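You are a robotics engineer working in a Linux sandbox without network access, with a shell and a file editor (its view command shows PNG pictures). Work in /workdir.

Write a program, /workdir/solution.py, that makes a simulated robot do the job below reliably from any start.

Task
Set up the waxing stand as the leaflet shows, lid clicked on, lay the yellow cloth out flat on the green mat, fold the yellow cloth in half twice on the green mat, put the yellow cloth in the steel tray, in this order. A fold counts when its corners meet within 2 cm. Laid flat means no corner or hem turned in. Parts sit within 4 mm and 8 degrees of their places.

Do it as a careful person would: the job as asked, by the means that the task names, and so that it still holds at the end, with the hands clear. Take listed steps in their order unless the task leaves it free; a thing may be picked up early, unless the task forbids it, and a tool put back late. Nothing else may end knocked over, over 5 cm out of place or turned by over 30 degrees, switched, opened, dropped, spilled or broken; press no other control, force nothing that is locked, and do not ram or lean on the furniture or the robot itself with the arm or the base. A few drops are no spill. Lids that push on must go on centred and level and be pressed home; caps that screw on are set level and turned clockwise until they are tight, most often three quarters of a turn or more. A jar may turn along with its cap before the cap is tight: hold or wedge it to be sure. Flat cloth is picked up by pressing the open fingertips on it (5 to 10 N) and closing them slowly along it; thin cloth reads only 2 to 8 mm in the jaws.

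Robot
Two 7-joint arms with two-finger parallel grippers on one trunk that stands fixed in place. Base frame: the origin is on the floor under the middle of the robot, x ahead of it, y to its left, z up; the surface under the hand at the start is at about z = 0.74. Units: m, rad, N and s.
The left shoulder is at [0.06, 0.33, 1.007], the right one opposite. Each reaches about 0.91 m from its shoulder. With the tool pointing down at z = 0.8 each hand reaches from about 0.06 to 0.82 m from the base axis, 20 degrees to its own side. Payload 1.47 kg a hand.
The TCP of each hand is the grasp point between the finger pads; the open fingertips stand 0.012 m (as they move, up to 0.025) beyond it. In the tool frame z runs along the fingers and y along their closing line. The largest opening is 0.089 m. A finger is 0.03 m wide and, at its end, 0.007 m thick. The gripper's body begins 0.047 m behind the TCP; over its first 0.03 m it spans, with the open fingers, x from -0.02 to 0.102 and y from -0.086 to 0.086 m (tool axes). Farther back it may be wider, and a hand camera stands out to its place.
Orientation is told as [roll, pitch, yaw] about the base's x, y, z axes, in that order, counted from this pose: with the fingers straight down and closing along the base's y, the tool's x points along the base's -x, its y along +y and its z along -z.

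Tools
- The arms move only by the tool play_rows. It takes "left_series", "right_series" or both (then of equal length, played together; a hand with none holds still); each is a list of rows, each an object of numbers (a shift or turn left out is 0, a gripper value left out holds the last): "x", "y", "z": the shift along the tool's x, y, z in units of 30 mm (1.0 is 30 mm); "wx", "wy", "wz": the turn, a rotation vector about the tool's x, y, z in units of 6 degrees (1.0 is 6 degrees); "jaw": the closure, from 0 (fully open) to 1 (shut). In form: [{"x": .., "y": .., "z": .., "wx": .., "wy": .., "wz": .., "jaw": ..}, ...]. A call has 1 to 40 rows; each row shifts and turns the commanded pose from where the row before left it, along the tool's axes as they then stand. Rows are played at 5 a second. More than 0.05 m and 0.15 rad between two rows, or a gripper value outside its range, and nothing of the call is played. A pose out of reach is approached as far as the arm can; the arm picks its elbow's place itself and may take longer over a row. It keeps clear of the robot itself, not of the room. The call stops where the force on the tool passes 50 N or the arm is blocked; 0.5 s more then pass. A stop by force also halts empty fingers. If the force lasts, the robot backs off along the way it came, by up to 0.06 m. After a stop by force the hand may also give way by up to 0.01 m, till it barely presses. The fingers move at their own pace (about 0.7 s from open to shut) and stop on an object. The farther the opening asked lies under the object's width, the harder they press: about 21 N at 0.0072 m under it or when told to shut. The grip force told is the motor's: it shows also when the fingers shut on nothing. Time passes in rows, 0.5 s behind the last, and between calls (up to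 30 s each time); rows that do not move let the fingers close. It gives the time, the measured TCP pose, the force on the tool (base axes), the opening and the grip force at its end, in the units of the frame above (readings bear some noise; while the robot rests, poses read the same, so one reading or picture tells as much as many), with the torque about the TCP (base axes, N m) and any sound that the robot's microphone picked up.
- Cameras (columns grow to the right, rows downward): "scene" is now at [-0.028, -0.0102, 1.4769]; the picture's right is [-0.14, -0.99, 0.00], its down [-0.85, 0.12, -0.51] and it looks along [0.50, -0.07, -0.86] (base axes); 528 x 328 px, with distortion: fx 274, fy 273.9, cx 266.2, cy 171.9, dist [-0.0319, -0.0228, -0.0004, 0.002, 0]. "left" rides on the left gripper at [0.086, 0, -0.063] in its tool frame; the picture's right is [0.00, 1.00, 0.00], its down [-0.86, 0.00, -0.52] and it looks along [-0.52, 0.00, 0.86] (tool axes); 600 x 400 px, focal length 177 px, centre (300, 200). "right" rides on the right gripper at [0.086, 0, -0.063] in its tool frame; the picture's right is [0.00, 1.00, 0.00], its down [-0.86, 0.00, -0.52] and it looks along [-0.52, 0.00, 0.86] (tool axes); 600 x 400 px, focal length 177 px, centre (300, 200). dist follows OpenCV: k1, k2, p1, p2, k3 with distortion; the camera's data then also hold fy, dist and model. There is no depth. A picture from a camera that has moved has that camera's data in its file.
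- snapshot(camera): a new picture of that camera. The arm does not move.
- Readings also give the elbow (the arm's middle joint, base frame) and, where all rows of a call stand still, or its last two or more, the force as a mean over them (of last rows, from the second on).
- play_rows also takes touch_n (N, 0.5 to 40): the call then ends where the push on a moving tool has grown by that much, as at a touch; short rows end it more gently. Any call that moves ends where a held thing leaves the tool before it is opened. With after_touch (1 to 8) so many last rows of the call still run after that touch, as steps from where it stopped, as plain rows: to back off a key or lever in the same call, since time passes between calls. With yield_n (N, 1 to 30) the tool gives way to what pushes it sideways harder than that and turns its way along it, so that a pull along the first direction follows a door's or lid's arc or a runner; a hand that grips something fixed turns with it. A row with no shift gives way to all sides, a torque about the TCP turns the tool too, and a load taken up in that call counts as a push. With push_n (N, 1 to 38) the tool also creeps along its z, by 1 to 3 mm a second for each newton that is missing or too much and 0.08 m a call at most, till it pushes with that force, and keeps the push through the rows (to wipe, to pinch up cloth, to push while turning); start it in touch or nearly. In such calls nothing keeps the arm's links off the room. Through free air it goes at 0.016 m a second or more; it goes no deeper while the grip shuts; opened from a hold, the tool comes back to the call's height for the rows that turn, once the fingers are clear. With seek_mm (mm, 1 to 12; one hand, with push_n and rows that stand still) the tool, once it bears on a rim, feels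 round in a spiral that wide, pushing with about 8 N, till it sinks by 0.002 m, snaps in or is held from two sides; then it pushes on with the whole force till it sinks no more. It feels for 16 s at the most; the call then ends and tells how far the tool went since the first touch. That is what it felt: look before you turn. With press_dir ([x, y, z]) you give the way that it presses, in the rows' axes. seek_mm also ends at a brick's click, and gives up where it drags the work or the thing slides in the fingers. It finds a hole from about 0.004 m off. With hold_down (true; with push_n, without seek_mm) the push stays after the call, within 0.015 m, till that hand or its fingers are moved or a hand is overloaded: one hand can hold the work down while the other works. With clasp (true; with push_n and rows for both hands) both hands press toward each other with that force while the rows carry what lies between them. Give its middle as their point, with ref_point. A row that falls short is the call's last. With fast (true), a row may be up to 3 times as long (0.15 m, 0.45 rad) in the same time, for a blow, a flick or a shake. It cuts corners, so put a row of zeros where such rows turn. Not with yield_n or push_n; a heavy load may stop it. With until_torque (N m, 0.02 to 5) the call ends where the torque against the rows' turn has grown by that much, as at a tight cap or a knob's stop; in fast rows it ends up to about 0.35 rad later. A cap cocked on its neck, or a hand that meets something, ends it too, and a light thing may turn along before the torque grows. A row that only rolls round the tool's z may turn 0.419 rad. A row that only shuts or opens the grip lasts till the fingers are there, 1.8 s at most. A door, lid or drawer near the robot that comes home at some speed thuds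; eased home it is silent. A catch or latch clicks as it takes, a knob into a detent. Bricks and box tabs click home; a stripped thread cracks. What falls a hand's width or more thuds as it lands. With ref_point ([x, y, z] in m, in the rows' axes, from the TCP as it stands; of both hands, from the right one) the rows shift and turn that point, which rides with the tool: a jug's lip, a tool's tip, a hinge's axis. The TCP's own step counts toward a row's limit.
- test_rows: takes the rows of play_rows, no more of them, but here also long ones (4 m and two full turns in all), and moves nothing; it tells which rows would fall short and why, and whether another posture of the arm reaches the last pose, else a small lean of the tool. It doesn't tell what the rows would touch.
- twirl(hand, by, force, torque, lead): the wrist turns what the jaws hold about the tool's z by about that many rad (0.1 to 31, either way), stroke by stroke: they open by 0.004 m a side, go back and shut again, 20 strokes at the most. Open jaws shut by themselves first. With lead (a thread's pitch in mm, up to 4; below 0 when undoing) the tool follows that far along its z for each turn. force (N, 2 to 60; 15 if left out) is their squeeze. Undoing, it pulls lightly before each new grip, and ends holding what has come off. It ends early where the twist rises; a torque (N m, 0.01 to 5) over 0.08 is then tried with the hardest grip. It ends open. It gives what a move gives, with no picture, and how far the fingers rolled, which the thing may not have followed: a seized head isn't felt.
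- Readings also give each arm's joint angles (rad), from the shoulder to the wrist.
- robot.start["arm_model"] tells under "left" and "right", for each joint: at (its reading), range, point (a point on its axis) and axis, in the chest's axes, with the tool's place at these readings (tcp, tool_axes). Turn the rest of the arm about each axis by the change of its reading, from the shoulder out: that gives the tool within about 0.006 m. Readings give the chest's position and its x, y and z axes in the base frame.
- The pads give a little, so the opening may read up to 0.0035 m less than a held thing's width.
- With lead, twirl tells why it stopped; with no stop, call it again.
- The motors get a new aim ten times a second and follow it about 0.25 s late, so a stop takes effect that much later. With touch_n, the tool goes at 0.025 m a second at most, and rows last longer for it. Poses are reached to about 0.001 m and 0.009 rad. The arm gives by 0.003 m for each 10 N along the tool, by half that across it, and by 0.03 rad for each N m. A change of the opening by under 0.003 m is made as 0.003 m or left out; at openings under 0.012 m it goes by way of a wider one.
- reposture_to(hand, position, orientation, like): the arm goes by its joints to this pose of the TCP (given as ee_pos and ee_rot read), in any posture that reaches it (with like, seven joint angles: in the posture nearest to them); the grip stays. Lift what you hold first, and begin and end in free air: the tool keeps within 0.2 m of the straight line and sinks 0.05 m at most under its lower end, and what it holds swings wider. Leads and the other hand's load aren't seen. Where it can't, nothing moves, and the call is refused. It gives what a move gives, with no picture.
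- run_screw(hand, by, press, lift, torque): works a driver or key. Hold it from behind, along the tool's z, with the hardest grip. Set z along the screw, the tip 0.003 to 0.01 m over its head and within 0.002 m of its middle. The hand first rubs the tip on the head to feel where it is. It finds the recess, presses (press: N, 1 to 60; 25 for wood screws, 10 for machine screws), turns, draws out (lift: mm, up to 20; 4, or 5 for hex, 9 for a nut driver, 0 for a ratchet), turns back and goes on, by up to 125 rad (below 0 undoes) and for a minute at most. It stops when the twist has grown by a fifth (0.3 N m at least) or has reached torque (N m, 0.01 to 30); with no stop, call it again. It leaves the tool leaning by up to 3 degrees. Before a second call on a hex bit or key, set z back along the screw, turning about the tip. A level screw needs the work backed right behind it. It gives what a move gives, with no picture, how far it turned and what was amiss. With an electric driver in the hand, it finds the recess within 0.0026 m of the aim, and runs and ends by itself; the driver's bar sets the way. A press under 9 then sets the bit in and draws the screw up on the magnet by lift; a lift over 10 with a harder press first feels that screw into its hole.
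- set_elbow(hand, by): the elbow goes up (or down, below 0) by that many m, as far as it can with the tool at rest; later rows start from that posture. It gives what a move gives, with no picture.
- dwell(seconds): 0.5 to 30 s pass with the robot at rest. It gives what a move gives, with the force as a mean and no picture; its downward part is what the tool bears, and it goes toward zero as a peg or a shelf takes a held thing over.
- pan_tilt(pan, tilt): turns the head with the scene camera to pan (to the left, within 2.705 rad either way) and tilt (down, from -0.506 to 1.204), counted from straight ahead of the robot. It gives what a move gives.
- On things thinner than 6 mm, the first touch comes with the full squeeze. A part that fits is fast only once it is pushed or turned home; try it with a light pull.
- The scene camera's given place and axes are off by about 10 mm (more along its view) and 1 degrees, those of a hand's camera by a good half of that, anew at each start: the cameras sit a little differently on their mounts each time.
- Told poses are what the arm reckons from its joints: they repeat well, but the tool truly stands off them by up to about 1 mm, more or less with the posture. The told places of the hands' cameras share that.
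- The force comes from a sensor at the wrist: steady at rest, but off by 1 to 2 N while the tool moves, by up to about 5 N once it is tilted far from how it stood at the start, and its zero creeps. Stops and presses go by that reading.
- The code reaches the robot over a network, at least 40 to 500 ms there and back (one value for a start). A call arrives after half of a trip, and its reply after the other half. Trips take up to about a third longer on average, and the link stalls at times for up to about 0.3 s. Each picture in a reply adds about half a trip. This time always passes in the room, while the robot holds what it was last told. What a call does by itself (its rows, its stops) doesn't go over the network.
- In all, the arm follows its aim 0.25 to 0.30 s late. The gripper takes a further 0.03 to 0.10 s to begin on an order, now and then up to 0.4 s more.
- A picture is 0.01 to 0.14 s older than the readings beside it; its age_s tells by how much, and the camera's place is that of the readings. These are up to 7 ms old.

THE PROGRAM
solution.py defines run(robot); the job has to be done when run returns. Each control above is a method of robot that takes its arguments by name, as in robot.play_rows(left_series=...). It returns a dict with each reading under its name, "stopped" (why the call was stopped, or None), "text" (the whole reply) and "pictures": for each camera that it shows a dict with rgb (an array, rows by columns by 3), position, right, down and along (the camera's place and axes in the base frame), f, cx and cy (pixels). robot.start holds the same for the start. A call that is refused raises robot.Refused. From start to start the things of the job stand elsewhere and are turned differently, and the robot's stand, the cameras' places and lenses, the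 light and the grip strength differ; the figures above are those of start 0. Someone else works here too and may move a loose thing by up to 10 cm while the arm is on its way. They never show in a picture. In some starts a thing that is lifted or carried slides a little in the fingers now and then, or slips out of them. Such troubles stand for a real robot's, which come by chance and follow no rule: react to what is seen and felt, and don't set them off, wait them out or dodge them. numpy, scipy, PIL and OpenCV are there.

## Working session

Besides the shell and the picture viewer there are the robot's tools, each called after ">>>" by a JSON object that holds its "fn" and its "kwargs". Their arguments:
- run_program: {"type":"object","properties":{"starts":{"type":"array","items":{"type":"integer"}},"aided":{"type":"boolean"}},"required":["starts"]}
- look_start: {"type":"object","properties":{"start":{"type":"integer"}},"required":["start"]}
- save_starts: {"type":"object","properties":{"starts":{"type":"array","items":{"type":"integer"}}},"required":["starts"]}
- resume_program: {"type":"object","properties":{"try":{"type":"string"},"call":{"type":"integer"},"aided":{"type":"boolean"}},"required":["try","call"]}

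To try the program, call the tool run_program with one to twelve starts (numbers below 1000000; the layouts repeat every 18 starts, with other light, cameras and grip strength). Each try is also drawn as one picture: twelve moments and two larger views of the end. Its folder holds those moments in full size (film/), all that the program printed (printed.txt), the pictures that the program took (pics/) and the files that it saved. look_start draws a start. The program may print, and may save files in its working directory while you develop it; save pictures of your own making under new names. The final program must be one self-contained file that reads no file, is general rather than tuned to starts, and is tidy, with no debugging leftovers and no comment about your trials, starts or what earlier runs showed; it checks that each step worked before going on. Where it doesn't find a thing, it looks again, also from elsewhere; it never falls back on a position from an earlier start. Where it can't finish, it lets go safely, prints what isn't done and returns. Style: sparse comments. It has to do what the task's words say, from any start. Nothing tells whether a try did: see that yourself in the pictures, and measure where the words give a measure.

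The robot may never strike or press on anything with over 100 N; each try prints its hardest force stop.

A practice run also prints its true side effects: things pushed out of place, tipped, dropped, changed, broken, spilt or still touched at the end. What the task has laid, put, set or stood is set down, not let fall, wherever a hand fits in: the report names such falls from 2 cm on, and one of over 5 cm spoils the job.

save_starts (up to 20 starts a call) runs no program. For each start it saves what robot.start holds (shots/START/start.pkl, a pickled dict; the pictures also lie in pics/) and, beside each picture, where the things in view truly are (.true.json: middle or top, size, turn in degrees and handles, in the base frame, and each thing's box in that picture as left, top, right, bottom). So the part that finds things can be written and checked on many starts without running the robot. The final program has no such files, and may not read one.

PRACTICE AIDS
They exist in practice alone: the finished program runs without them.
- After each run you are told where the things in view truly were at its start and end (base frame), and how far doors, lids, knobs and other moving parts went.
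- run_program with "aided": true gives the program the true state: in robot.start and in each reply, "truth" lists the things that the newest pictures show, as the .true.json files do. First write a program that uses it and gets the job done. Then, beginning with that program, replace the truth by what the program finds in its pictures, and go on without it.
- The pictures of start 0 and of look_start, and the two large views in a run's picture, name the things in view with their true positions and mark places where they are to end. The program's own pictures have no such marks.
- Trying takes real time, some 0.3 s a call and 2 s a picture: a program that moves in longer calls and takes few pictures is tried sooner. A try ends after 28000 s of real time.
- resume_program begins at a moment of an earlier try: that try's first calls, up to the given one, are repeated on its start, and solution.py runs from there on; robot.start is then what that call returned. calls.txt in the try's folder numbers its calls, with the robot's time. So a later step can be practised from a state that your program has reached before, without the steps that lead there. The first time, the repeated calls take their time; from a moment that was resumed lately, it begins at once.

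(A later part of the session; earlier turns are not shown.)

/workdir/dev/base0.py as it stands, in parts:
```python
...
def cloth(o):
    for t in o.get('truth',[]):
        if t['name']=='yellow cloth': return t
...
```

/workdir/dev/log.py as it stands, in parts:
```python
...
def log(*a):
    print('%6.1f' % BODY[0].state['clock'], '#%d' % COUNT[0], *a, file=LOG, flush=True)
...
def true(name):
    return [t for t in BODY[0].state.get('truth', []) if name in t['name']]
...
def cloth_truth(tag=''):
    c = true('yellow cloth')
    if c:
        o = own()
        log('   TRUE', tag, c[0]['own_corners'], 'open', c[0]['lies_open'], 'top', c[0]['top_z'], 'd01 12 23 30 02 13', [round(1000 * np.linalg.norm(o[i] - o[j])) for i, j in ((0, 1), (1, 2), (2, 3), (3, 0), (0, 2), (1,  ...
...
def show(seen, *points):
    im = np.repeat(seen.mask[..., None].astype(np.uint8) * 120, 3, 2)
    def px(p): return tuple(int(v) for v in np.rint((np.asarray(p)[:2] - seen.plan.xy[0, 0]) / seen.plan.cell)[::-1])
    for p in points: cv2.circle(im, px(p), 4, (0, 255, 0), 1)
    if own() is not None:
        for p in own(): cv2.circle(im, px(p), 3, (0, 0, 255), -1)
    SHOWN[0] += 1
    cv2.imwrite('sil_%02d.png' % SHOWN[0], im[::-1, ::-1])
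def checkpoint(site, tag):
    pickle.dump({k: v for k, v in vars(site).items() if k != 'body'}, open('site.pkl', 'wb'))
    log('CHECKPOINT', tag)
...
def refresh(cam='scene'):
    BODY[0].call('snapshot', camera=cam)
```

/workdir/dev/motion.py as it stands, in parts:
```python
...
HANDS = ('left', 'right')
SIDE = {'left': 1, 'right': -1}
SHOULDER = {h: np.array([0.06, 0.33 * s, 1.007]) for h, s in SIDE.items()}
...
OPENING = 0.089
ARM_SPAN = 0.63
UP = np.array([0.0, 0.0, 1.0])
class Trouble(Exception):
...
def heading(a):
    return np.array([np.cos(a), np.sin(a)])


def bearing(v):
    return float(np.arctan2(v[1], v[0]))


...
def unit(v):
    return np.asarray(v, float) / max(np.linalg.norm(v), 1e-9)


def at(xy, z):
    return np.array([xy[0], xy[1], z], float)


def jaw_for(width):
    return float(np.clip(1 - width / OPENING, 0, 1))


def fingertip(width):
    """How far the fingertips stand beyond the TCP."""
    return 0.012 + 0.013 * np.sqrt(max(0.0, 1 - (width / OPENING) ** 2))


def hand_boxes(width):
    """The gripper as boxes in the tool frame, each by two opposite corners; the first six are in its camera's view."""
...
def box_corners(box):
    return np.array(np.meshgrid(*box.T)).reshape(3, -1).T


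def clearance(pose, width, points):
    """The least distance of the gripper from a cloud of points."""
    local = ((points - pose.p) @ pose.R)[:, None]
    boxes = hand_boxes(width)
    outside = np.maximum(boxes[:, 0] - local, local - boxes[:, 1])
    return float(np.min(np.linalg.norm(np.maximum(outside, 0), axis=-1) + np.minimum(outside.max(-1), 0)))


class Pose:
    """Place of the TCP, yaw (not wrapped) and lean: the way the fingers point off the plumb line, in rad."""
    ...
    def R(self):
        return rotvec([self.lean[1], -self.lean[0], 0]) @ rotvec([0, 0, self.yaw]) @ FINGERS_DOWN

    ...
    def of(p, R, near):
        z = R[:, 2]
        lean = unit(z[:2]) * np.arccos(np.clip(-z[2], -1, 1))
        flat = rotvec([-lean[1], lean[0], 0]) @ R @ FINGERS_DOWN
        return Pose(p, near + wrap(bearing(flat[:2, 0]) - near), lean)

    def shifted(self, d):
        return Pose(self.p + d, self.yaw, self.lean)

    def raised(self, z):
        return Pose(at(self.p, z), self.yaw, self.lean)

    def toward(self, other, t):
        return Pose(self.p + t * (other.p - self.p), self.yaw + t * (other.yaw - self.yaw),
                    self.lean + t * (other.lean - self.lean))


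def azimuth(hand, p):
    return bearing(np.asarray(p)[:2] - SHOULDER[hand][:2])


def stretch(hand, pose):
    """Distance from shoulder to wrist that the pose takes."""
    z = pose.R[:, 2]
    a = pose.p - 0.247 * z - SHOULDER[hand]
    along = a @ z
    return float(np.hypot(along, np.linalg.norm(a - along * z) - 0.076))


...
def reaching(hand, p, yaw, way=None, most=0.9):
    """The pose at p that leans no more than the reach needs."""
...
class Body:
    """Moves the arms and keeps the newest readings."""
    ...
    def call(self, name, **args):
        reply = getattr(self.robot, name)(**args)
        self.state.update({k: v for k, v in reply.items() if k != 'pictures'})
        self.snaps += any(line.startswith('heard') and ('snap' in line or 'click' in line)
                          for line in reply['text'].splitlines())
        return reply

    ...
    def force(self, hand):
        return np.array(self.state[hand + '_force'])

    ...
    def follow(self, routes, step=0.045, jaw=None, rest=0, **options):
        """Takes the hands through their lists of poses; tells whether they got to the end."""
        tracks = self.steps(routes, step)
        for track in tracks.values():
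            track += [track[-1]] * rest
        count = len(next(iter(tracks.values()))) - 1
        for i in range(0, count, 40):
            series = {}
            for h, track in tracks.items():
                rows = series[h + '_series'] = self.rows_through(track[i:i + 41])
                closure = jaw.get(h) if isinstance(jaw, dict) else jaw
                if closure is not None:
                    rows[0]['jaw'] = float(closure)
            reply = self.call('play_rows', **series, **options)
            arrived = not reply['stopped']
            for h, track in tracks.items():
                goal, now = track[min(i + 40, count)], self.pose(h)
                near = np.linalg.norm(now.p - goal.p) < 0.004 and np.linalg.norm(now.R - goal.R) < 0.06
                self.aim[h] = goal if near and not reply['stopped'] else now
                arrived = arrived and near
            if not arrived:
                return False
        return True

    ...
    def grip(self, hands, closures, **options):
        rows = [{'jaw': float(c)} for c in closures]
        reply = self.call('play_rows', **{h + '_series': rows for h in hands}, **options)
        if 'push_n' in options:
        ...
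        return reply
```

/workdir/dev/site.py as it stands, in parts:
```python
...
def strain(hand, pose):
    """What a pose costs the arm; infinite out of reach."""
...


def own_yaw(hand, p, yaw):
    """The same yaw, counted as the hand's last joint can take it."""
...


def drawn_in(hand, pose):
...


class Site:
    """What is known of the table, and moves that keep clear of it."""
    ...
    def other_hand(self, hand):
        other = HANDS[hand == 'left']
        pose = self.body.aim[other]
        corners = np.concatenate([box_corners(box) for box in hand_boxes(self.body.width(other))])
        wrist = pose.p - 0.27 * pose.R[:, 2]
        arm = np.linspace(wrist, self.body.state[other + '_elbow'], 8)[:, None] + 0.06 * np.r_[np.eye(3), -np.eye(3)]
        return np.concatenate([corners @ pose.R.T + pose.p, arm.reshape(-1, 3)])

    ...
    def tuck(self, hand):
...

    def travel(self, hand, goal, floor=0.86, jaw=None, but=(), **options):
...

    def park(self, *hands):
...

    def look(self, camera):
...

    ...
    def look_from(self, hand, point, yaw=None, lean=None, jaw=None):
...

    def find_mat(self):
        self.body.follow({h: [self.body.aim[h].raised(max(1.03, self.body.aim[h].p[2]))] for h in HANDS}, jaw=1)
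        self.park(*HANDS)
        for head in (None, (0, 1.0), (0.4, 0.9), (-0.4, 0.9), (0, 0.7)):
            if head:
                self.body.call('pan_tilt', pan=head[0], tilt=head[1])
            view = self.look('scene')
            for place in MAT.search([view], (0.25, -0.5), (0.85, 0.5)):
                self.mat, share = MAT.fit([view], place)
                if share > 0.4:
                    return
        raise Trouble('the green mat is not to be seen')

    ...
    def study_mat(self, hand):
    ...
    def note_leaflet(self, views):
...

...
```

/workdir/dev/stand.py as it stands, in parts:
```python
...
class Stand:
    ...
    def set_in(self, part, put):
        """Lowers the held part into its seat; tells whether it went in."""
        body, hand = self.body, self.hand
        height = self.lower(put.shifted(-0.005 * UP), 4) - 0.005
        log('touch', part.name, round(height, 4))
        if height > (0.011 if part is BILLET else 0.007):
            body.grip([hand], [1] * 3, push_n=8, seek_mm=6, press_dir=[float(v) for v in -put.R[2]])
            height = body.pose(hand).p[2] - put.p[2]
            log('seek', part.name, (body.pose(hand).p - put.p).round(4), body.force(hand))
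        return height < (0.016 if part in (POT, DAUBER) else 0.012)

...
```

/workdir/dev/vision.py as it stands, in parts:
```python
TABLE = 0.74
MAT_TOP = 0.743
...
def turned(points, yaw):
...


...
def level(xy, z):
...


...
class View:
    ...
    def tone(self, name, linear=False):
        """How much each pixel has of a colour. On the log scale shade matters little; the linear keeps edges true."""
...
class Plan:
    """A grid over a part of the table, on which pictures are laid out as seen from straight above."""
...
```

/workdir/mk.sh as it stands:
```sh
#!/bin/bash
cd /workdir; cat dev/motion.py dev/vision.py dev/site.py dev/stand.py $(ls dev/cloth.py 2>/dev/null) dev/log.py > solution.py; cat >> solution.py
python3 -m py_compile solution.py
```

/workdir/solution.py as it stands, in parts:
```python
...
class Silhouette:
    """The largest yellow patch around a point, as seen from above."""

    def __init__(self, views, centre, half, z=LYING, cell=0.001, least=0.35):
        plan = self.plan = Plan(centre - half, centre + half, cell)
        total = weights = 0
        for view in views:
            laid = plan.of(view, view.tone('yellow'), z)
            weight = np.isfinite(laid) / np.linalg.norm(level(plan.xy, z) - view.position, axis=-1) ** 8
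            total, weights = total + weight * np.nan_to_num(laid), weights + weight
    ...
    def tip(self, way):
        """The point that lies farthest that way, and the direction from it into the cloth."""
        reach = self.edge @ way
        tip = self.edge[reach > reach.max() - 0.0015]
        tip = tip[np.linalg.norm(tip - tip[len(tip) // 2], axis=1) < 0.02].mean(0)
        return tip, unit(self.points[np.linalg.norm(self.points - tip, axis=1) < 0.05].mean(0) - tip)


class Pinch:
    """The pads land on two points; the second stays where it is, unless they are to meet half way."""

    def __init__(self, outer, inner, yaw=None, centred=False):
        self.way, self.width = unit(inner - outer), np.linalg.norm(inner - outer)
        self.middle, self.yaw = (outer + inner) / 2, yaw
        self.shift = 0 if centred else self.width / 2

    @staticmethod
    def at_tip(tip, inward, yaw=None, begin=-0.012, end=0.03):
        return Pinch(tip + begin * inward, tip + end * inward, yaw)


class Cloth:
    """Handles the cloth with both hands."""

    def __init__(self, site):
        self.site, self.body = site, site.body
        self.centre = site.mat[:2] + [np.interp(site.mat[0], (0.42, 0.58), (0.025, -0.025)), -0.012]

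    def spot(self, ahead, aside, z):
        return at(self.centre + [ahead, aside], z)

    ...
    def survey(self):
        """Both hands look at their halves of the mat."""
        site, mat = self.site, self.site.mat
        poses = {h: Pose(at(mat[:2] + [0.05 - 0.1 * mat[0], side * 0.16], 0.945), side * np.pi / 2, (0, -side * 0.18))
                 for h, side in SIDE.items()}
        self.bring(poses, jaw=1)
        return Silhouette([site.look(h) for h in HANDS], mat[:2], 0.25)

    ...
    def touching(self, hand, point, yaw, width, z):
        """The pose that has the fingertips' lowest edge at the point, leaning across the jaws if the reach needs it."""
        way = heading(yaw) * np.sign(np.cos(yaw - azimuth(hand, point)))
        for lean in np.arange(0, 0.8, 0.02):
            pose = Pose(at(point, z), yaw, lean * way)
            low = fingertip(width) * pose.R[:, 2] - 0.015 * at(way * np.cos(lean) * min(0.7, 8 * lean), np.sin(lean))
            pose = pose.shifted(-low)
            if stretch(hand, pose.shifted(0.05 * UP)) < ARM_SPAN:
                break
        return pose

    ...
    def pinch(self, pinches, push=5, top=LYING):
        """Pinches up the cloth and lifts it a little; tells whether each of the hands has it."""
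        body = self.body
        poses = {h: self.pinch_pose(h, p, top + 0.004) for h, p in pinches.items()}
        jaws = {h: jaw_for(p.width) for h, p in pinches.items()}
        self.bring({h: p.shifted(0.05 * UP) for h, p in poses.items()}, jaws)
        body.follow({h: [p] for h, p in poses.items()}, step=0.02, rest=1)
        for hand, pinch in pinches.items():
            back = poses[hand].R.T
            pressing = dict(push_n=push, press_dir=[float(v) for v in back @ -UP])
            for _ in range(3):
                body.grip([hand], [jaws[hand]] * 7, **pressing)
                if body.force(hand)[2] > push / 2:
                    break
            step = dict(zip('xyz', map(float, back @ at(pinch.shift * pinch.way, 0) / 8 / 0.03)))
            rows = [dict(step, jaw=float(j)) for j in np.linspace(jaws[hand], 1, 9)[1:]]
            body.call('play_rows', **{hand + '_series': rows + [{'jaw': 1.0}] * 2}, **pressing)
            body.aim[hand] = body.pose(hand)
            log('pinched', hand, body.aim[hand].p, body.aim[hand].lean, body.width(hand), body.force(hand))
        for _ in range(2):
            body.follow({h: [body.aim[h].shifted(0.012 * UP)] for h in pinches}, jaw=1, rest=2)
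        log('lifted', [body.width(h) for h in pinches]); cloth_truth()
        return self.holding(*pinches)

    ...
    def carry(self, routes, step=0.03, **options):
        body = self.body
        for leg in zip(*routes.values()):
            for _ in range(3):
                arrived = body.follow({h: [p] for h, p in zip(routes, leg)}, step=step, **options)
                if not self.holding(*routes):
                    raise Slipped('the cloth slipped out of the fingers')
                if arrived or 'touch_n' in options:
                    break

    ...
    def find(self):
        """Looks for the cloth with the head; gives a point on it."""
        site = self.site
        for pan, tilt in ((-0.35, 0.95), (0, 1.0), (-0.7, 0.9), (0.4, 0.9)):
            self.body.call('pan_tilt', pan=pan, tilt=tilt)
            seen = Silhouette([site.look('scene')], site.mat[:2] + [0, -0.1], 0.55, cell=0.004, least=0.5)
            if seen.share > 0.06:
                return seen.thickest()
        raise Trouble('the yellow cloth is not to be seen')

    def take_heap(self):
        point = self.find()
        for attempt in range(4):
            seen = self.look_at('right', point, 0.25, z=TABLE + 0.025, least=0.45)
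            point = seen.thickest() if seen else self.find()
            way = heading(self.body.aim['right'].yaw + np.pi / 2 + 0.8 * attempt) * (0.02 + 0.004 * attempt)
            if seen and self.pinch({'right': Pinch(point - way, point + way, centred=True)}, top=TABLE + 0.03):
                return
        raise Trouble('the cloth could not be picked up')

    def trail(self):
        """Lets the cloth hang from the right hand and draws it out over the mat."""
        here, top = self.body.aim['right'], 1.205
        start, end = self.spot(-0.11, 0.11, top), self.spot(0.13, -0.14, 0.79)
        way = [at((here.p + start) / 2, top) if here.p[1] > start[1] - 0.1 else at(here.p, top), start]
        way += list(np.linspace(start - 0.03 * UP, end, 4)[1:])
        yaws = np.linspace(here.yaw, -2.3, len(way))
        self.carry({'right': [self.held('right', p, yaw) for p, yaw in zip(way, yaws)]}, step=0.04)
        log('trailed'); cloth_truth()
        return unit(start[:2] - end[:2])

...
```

View /workdir/v/a.png

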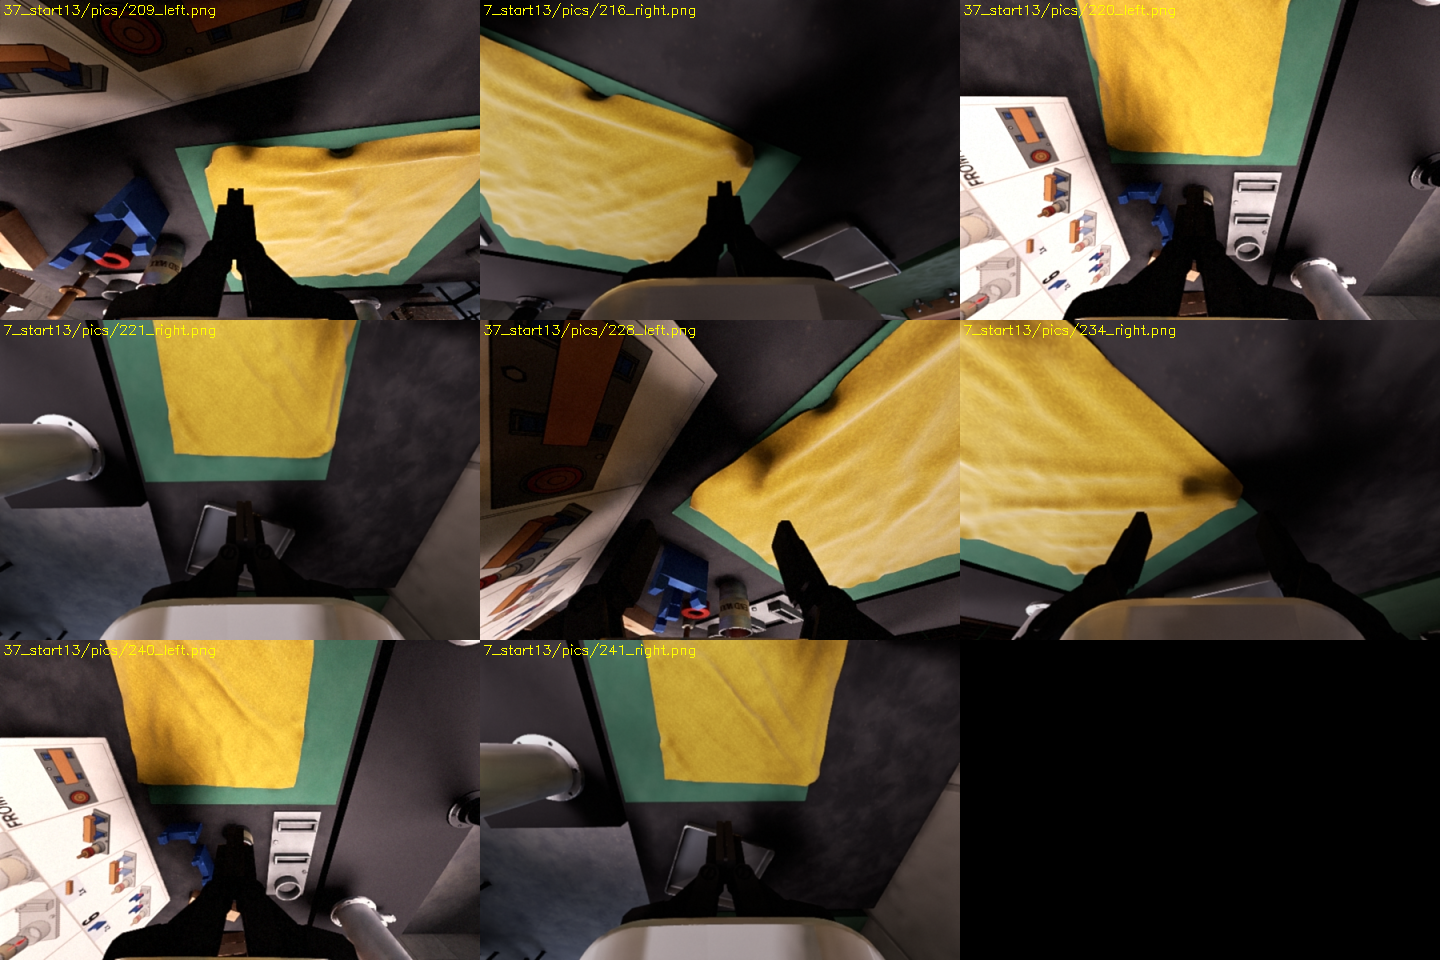

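```bash
cd /workdir; python3 - <<'E'
s=open('dev/motion.py').read()
s=s.replace('''def clearance(pose, width, points):''','''def hand_points(pose, width):
    """Points along the edges of the gripper's boxes."""
    points = []
    for box in hand_boxes(width):
        corners = box_corners(box)
        for i, j in zip(*np.nonzero(np.triu((corners[:, None] != corners).sum(-1) == 1))):
            points += list(np.linspace(corners[i], corners[j], 2 + int(np.linalg.norm(corners[i] - corners[j]) / 0.03)))
    return np.unique(points, axis=0) @ pose.R.T + pose.p


def clearance(pose, width, points):''')
open('dev/motion.py','w').write(s)
s=open('dev/site.py').read()
s=s.replace('''        corners = np.concatenate([box_corners(box) for box in hand_boxes(self.body.width(other))])
        wrist =''','''        wrist =''').replace("np.concatenate([corners @ pose.R.T + pose.p, arm.reshape(-1, 3)])","np.r_[hand_points(pose, self.body.width(other)), arm.reshape(-1, 3)]")
open('dev/site.py','w').write(s)
E
cat > dev/cloth.py <<'E'


CLOTH = 0.316
LYING = MAT_TOP + 0.002
SHUT = fingertip(0)
CORNERS = np.array([[1, -1], [1, 1], [-1, 1], [-1, -1]])


class Slipped(Trouble):
    pass


def across(v):
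    return np.array([-v[1], v[0]])


def hands_apart(poses, width=0.003):
    return clearance(poses['left'], width, hand_points(poses['right'], width))


class Silhouette:
    """The largest yellow patch around a point, as seen from above."""

    def __init__(self, views, centre, half, z=LYING, cell=0.001, least=0.35):
        plan = self.plan = Plan(centre - half, centre + half, cell)
        total = weights = 0
        for view in views:
            laid = plan.of(view, view.tone('yellow'), z)
            weight = np.isfinite(laid) / np.linalg.norm(level(plan.xy, z) - view.position, axis=-1) ** 8
            total, weights = total + weight * np.nan_to_num(laid), weights + weight
        image = cv2.GaussianBlur((total / np.maximum(weights, 1e-9)).astype(np.float32), (0, 0), 1)
        labels, count = ndimage.label(ndimage.binary_opening(image > least, iterations=2))
        self.mask = ndimage.binary_fill_holes(labels == 1 + np.argmax(np.bincount(labels.ravel(), minlength=2)[1:]))
        self.share = self.mask.sum() * (cell / CLOTH) ** 2
        if self:
            self.mask |= ndimage.binary_dilation(self.mask, iterations=4, mask=image > least)
            edge = max(cv2.findContours(self.mask.astype(np.uint8), cv2.RETR_EXTERNAL, cv2.CHAIN_APPROX_NONE)[0], key=len)
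            self.points, self.edge = plan.xy[self.mask], plan.xy[edge[:, 0, 1], edge[:, 0, 0]]
            self.centre = self.points.mean(0)
            self.whole = not (ndimage.binary_dilation(self.mask, iterations=2) & (weights == 0)).any()

    def __bool__(self):
        return bool(self.share > 0.03)

    def thickest(self):
        depth = ndimage.distance_transform_edt(self.mask)
        return self.plan.xy[np.unravel_index(depth.argmax(), depth.shape)]

    def tip(self, way, within=0.05):
        """The point that lies farthest that way, and the direction from it into the cloth."""
        reach = self.edge @ unit(way)
        tip = self.edge[reach > reach.max() - 0.0015]
        tip = tip[np.linalg.norm(tip - tip[len(tip) // 2], axis=1) < 0.02].mean(0)
        return tip, unit(self.points[np.linalg.norm(self.points - tip, axis=1) < within].mean(0) - tip)

    def line(self, a, b, begin, end):
        """A straight fit to the outline beside that part of the way from a to b, as a point and a direction."""
        way = unit(b - a)
        along, off = (self.edge - a) @ way, (self.edge - a) @ across(way)
        use = (along > begin) & (along < end) & (np.abs(off) < 0.035)
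        if use.sum() < 10:
            return a, way
        slope, offset = np.polyfit(along[use], off[use], 1)
        return a + offset * across(way), unit(way + slope * across(way))

    def corners(self, yaw=0.0, begin=0.02, end=0.08):
        """The four tips, anticlockwise from the far right, and where the hems beside them would meet."""
        tips = np.array([self.tip(turned(way, yaw))[0] for way in CORNERS])
        meets = []
        for i, tip in enumerate(tips):
            (p, u), (q, v) = (self.line(tip, tips[(i + k) % 4], begin, end) for k in (1, -1))
            meet = p + u * ((q - p) @ across(v)) / np.copysign(max(abs(u @ across(v)), 0.3), u @ across(v))
            meets.append(meet if np.linalg.norm(meet - tip) < 0.04 else tip)
        return tips, np.array(meets)


class Pinch:
    """The pads land on two points; the second stays where it is, unless they are to meet half way."""

    def __init__(self, outer, inner, yaw=None, centred=False):
        self.way, self.width = unit(inner - outer), np.linalg.norm(inner - outer)
        self.middle, self.yaw = (outer + inner) / 2, yaw
        self.shift = 0 if centred else self.width / 2

    @staticmethod
    def inside(point, inward, begin, end, yaw=None, centred=False):
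        return Pinch(point + begin * inward, point + end * inward, yaw, centred)


class Cloth:
    """Handles the cloth with both hands."""

    def __init__(self, site):
        self.site, self.body = site, site.body
        self.centre = site.mat[:2] + [np.interp(site.mat[0], (0.42, 0.58), (0.015, -0.015)), -0.008]

    def spot(self, ahead, aside, z):
        return at(self.centre + [ahead, aside], z)

    def aside(self, hand):
        side = SIDE[hand]
        y = side * max(0.42, side * self.centre[1] + 0.42)
        self.site.travel(hand, Pose([0.36, y, 1.05], side * 1.6), floor=0.92)

    def look_at(self, hand, point, height=0.2, yaw=None, half=0.2, **options):
        view = self.site.look_from(hand, at(point, MAT_TOP + height), yaw, jaw=1)
        return Silhouette([view], np.asarray(point[:2]), half, **options)

    def survey(self):
        """Both hands look at their halves of the mat."""
        mat = self.site.mat
        self.bring({h: Pose(at(mat[:2] + [0.05 - 0.1 * mat[0], side * 0.16], 0.945), side * np.pi / 2, (0, -side * 0.18))
                    for h, side in SIDE.items()}, jaw=1)
        seen = Silhouette([self.site.look(h) for h in HANDS], mat[:2], 0.25)
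        log('survey', round(seen.share, 3), seen.whole); cloth_truth(); show(seen, *np.concatenate(seen.corners()))
        return seen

    def bring(self, poses, jaw=None, floor=0.81):
        """Takes empty hands to their poses; together if the way is clear."""
        site, body = self.site, self.body
        if len(poses) == 2:
            routes = {h: [drawn_in(h, p.raised(max(p.p[2], floor))) for p in (body.aim[h], goal)] + [goal] for h, goal in poses.items()}
            tracks, cloud = body.steps(routes, 0.05), site.cloud()
            if all(hands_apart(dict(zip(tracks, pair)), 0.06) > 0.015 and
                   all(site.room(p, 0.06, cloud) > 0.008 and stretch(h, p) > 0.135 for h, p in zip(tracks, pair))
                   for pair in zip(*tracks.values())) and body.follow(routes, jaw=jaw, rest=2):
                return [site.tuck(h) for h in poses]
        for hand in sorted(poses, key=lambda h: -site.room(poses[h], OPENING, site.other_hand(h))):
            if not site.travel(hand, poses[hand], floor, jaw.get(hand) if isinstance(jaw, dict) else jaw):
                site.travel(hand, poses[hand], floor + 0.05)

    @staticmethod
    def touching(hand, point, yaw, width, z):
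        """The pose that has the fingertips' lowest edge at the point, leaning across the jaws if the reach needs it."""
        way = heading(yaw) * np.sign(np.cos(yaw - azimuth(hand, point)))
        for lean in np.arange(0, 0.7, 0.02):
            pose = Pose(at(point, z), yaw, lean * way)
            low = fingertip(width) * pose.R[:, 2] - 0.015 * at(way * np.cos(lean) * min(0.7, 8 * lean), np.sin(lean))
            pose = pose.shifted(-low)
            if stretch(hand, pose.shifted(0.04 * UP)) < ARM_SPAN:
                break
        return pose

    def pinch_pose(self, hand, pinch, z, cloud):
        options = []
        for turn in (-np.pi / 2, np.pi / 2):
            yaw = own_yaw(hand, pinch.middle, bearing(pinch.way) + turn)
            pose = self.touching(hand, pinch.middle, yaw, pinch.width, z)
            wish = self.body.aim[hand].yaw if pinch.yaw is None else pinch.yaw
            cost = strain(hand, pose) + abs(yaw - wish) * (0.2 if pinch.yaw is None else 2)
            options.append((cost + 500 * max(0, 0.01 - self.site.room(pose, pinch.width, cloud)), turn, pose))
        return min(options)[2]

    def press(self, poses, jaws, push):
        """Sets the fingertips down on the cloth."""
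        body = self.body
        self.bring({h: p.shifted(0.04 * UP) for h, p in poses.items()}, jaws)
        body.follow({h: [p] for h, p in poses.items()}, step=0.02, rest=1)
        self.bear(jaws, push)

    def bear(self, jaws, push):
        for _ in range(3):
            self.slide({h: np.zeros(2) for h in jaws}, {h: [jaw] * 5 for h, jaw in jaws.items()}, push)
            if all(self.body.force(h)[2] > push / 2 for h in jaws):
                break

    def slide(self, shifts, jaws, push):
        """Moves the hands along the table and their jaws through the given closures, pressing all the while."""
        body, series = self.body, {}
        for hand, shift in shifts.items():
            step = dict(zip('xyz', map(float, body.aim[hand].R.T @ at(shift, 0) / len(jaws[hand]) / 0.03)))
            series[hand + '_series'] = [dict(step, jaw=float(j)) for j in jaws[hand]] + [{'jaw': float(jaws[hand][-1])}] * 2
        way = {'press_dir': [float(v) for v in -body.aim[hand].R[2]]} if len(shifts) == 1 else {}
        body.call('play_rows', **series, push_n=push, **way)
        body.aim.update({h: body.pose(h) for h in shifts})

    def rise(self, hands, by=0.04, **options):
        self.body.follow({h: [drawn_in(h, self.body.aim[h].shifted(by * UP))] for h in hands}, step=0.02, **options)

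    def pinch(self, pinches, push=5, top=LYING):
        """Pinches up the cloth and lifts it a little; tells whether each of the hands has it."""
        poses, cloud = {}, self.site.cloud()
        for hand, pinch in pinches.items():
            other = [self.site.other_hand(hand)] * (len(pinches) == 1) + [hand_points(p, pinch.width) for p in poses.values()]
            poses[hand] = self.pinch_pose(hand, pinch, top + 0.004, np.concatenate([cloud] + other))
        if len(poses) == 2 and hands_apart(poses, pinch.width) < 0.008:
            log('too close')
            return False
        jaws = {h: jaw_for(p.width) for h, p in pinches.items()}
        self.press(poses, jaws, push)
        self.slide({h: p.shift * p.way for h, p in pinches.items()}, {h: np.linspace(j, 1, 9)[1:] for h, j in jaws.items()}, push)
        log('pinched', [(self.body.aim[h].p, self.body.aim[h].lean.round(2), self.body.width(h)) for h in pinches])
        for _ in range(2):
            self.rise(pinches, 0.012, jaw=1, rest=2)
            if all(self.body.width(h) < 0.004 for h in pinches):
                break
        log('lifted', [self.body.width(h) for h in pinches]); cloth_truth()
        return self.holding(*pinches)

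    def holding(self, *hands):
        return all(self.body.width(h) > 0.001 for h in hands)

    def carry(self, routes, step=0.03, **options):
        body = self.body
        for leg in zip(*routes.values()):
            for _ in range(3):
                arrived = body.follow({h: [p] for h, p in zip(routes, leg)}, step=step, **options)
                if not self.holding(*routes):
                    raise Slipped('the cloth slipped out of the fingers')
                if arrived or 'touch_n' in options:
                    break

    @staticmethod
    def held(hand, point, yaw):
        return reaching(hand, point, yaw, most=1.2)

    def let_go(self, *hands):
        self.body.grip(hands, [jaw_for(0.03)] * 2)
        self.rise(hands, 0.06)

    def find(self):
        """Looks for the cloth with the head; gives a point on it."""
        site = self.site
        for pan, tilt in ((-0.35, 0.95), (0, 1.0), (-0.7, 0.9), (0.4, 0.9)):
            self.body.call('pan_tilt', pan=pan, tilt=tilt)
            seen = Silhouette([site.look('scene')], site.mat[:2] + [0, -0.1], 0.55, TABLE + 0.025, 0.004, 0.5)
            if seen.share > 0.06:
                return seen.thickest()
        raise Trouble('the yellow cloth is not to be seen')

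    def take_heap(self):
        """Takes the cloth with the right hand, some way inside the tip that sticks out most."""
        point = self.find()
        for attempt in range(5):
            seen = self.look_at('right', point, 0.33, half=0.25, z=TABLE + 0.015, least=0.45)
            if not seen:
                point = self.find()
                continue
            point = seen.centre
            tip, inward = seen.tip(max(seen.edge - point, key=np.linalg.norm), 0.09)
            place = tip + (0.075 + 0.02 * attempt) * inward
            log('heap', tip, place, seen.whole); show(seen, tip, place)
            if self.pinch({'right': Pinch.inside(place, across(inward), -0.022, 0.022, centred=True)}, top=TABLE + 0.03):
                return
            self.let_go('right')
        raise Trouble('the cloth could not be picked up')

    def trail(self):
        """Lets the cloth hang from the right hand and draws it out over the mat."""
        here, top = self.body.aim['right'], 1.23
        start, end = self.spot(-0.11, 0.11, top), self.spot(0.13, -0.14, 0.79)
        way = [at((here.p + start) / 2, top) if here.p[1] > start[1] - 0.1 else at(here.p, top), start]
        way += list(np.linspace(start - 0.05 * UP, end, 4)[1:])
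        yaws = np.linspace(here.yaw, -2.3, len(way))
        self.carry({'right': [self.held('right', p, yaw) for p, yaw in zip(way, yaws)]}, step=0.04)
        log('trailed'); cloth_truth()
        return unit(start[:2] - end[:2])

    def take_tip(self, hand, way, near, yaw=None, begin=0.035, end=0.08):
        for attempt in range(3):
            seen = self.look_at(hand, near, 0.2, yaw)
            if not seen:
                return False
            near, inward = seen.tip(way, 0.08)
            log('tip', near, inward); show(seen, near)
            if self.pinch({hand: Pinch.inside(near, inward, begin, end + 0.01 * attempt, yaw)}):
                return True
            self.let_go(hand)
        return False

    def pair(self, ahead, z, gap, yaw):
        return {h: [self.held(h, self.spot(ahead, side * gap / 2, z), side * yaw)] for h, side in SIDE.items()}

    def hang(self, ahead, depth, apart, yaw):
        """Lifts the cloth till it hangs between the hands; gives their height and distance."""
        body, top = self.body, MAT_TOP + SHUT + depth + 0.015
        here = {h: body.aim[h] for h in HANDS}
        gap = np.clip(np.linalg.norm(here['left'].p - here['right'].p), min(0.2, apart), apart)
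        there = self.pair(ahead, top, gap, yaw)
        for turn in (0.5, 1, 0):
            half = {h: self.held(h, (here[h].p + there[h][0].p) / 2 + 0.03 * UP, here[h].toward(there[h][0], turn).yaw) for h in HANDS}
            room = min(hands_apart(dict(zip(HANDS, pair))) for pair in zip(*body.steps({h: [half[h]] + there[h] for h in HANDS}, 0.05).values()))
            if room > 0.012:
                break
        else:
            raise Slipped('the hands are in the way of each other')
        self.carry({h: [half[h]] + there[h] for h in HANDS})
        if gap < apart - 0.003:
            self.carry(self.pair(ahead, top, apart, yaw), step=0.006, touch_n=4)
            gap = np.linalg.norm(body.aim['left'].p - body.aim['right'].p) - (0.008 if body.state['stopped'] else 0)
        log('hanging', round(gap, 3), 'room', round(room, 3)); cloth_truth(); self.site.look('scene')
        return top, gap

    def lay(self, begin, end, depth, apart, yaw, low=0.785):
        top, gap = self.hang(begin, depth, apart, yaw)
        for share in (0, 0.5, 1):
            self.carry(self.pair(begin + share * (end - begin), top - 0.025 + share * (low - top + 0.025), gap, yaw))
        log('laid'); cloth_truth()
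        return gap

    def open_up(self):
        """From any state to lying roughly open, with two corners free at the far side."""
        self.aside('left')
        self.take_heap()
        way = self.trail()
        if not self.take_tip('left', way, self.spot(-0.08, 0.08, 0), 0.8):
            return False
        self.lay(-0.13, 0.1, 0.28, 0.29, 0.6)
        self.let_go('left')
        if not self.take_tip('left', np.array([-1.0, 0]), self.spot(-0.06, 0, 0), 1.57):
            return False
        self.lay(0.1, -0.15, 0.32, 0.215, 0.45)
        self.let_go(*HANDS)
        return True

    def relay(self, seen, variant):
        tips = {h: seen.tip([1, side]) for h, side in SIDE.items()}
        hem = {h: turned(inward, side * np.pi / 4) for (h, (_, inward)), side in zip(tips.items(), (1, -1))}
        down = {h: turned(inward, -side * np.pi / 4) for (h, (_, inward)), side in zip(tips.items(), (1, -1))}
        log('variant', variant, tips, hem)
        if variant == 0:
            pinches = {h: Pinch.inside(*tips[h], -0.012, 0.03, SIDE[h] * 2.36) for h in HANDS}
            inset, yaw, out = (0.021, 0.021), 2.36, (1, 1)
        elif variant == 1:
            pinches = {h: Pinch.inside(*tips[h], 0.012, 0.052, SIDE[h] * 2.36) for h in HANDS}
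            inset, yaw, out = (0.037, 0.037), 2.36, (1, 1)
        elif variant == 2:
            pinches = {h: Pinch.inside(tips[h][0] + 0.008 * down[h], hem[h], 0.014, 0.054, SIDE[h] * 3.14) for h in HANDS}
            inset, yaw, out = (0.008, 0.054), 3.14, (0, 1)
        else:
            pinches = {h: Pinch.inside(tips[h][0] + 0.035 * hem[h], down[h], -0.008, 0.03, SIDE[h] * 1.57) for h in HANDS}
            inset, yaw, out = (0.03, 0.035), 1.57, (1, 0)
        if not self.pinch(pinches):
            self.let_go(*HANDS)
            return False
        end = CLOTH / 2 - inset[0]
        gap = self.lay(-0.16, end, CLOTH, CLOTH - 2 * inset[1] - 0.004, yaw, low=0.795)
        self.carry(self.pair(end + 0.015, 0.787, gap, yaw))
        self.carry(self.pair(end, 0.772, gap, yaw), step=0.006)
        self.bear({h: 1 for h in HANDS}, 3); cloth_truth('down')
        width = pinches['left'].width
        self.slide({h: unit([out[0], side * out[1]]) * width / 2 for h, side in SIDE.items()},
                   {h: np.linspace(jaw_for(0.012), jaw_for(width), 8) for h in HANDS}, 3)
        self.rise(HANDS)
        return True

    def square_up(self, seen):
        """Draws the corners to those of a true square, each pair of opposite ones together."""
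        tips, meets = seen.corners()
        model, middle = CORNERS * CLOTH / 2, meets.mean(0)
        yaw = np.angle(np.sum(((meets - middle) @ [1, 1j]) * np.conj(model @ [1, 1j])))
        shifts = self.centre + np.clip(middle - self.centre, -0.015, 0.015) + turned(model, np.clip(yaw, -0.05, 0.05)) - meets
        log('shifts', (shifts * 1000).round().tolist(), 'blunt', (np.linalg.norm(meets - tips, axis=1) * 1000).round())
        pairs = sorted(({'left': 1, 'right': 3}, {'left': 2, 'right': 0}), key=lambda p: np.linalg.norm(meets[p['left']] - meets[p['right']]))
        moved = False
        for pair in pairs:
            if max(np.linalg.norm(shifts[i]) for i in pair.values()) > 0.006:
                points = {h: meets[i] + 0.045 * unit(middle - meets[i]) for h, i in pair.items()}
                self.press({h: self.touching(h, p, azimuth(h, p) + SIDE[h] * (0.6 if np.linalg.norm(p - SHOULDER[h][:2]) < 0.66 else 3.14), 0, LYING + 0.004) for h, p in points.items()},
                           {h: 1 for h in HANDS}, 4)
                steps = int(max(np.linalg.norm(shifts[i]) for i in pair.values()) / 0.006) + 2
                self.slide({h: shifts[i] for h, i in pair.items()}, {h: [1] * steps for h in HANDS}, 4)
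                self.rise(HANDS)
                moved = True
        return moved

    def fold_once(self, seen):
        tips, meets = seen.corners()
        middles = {'left': (meets[1] + meets[2]) / 2, 'right': (meets[0] + meets[3]) / 2}
        left = unit(middles['left'] - middles['right'])
        pinches = {h: Pinch.inside(middles[h] - side * 0.014 * left, -across(left), -0.022, 0.022, side * 1.57, True) for h, side in SIDE.items()}
        if not self.pinch(pinches, push=6):
            self.let_go(*HANDS)
            return False
        gap = np.linalg.norm(self.body.aim['left'].p - self.body.aim['right'].p)
        top, end = MAT_TOP + SHUT + CLOTH / 2 + 0.012, np.interp(self.centre[0], (0.42, 0.55), (0.12, 0.02))
        self.carry({h: [self.body.aim[h].raised(top)] for h in HANDS}, step=0.02)
        self.carry(self.pair(end - 0.19, top, gap, 1.57), step=0.02, rest=3); cloth_truth('hang')
        self.carry(self.pair(end - 0.16, top - 0.035, gap, 1.57), step=0.02)
        self.carry(self.pair(end, 0.774, gap, 1.57), step=0.02)
        self.body.grip(HANDS, [jaw_for(0.02)])
        self.body.follow({h: [self.body.aim[h].shifted([0.04, 0, z]) for z in (0, 0.05)] for h in HANDS}, step=0.012)
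        return True
E
cat > dev/run_spread.py <<'E'
def run(robot):
    b=Body(robot);site=Site(b)
    site.find_mat();log('mat',site.mat)
    views=site.study_mat('left');site.note_leaflet(views);site.park('left')
    site.study_mat('right');site.park('right');checkpoint(site,'calibrated');log(site.mat,site.leaflet)
    c=Cloth(site)
    refresh()
    variant=VARIANT(site)
    if not c.open_up(): log('FAILED');return
    seen=c.survey();checkpoint(site,'rough')
    if not c.relay(seen,variant): log('FAILED relay');return
    seen=c.survey();checkpoint(site,'laid')
    for i in range(2):
        if seen.share<0.8: log('FAILED share');return
        if not c.square_up(seen): break
        seen=c.survey();checkpoint(site,'squared')
    if not c.fold_once(seen): log('FAILED fold');return
    seen=c.survey();checkpoint(site,'folded')
def VARIANT(site):
    tray=true('steel tray')
    known={0:(0.403,-0.431),1:(0.551,-0.322),2:(0.56,-0.314),3:(0.454,-0.261),4:(0.377,-0.396),5:(0.581,-0.278),6:(0.471,-0.431),7:(0.565,-0.333),8:(0.535,-0.368),9:(0.418,-0.461),10:(0.466,-0.368),11:(0.612,-0.422),12:(0.592,-0.426),13:(0.385,-0.585),14:(0.563,-0.409),16:(0.55,-0.413),17:(0.663,-0.405)}
    if not tray: return 3
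    return min(known,key=lambda k:np.linalg.norm(np.array(known[k])-tray[0]['centre'][:2]))%4
E
./mk.sh < dev/run_spread.py
```

```text
(no output)
```

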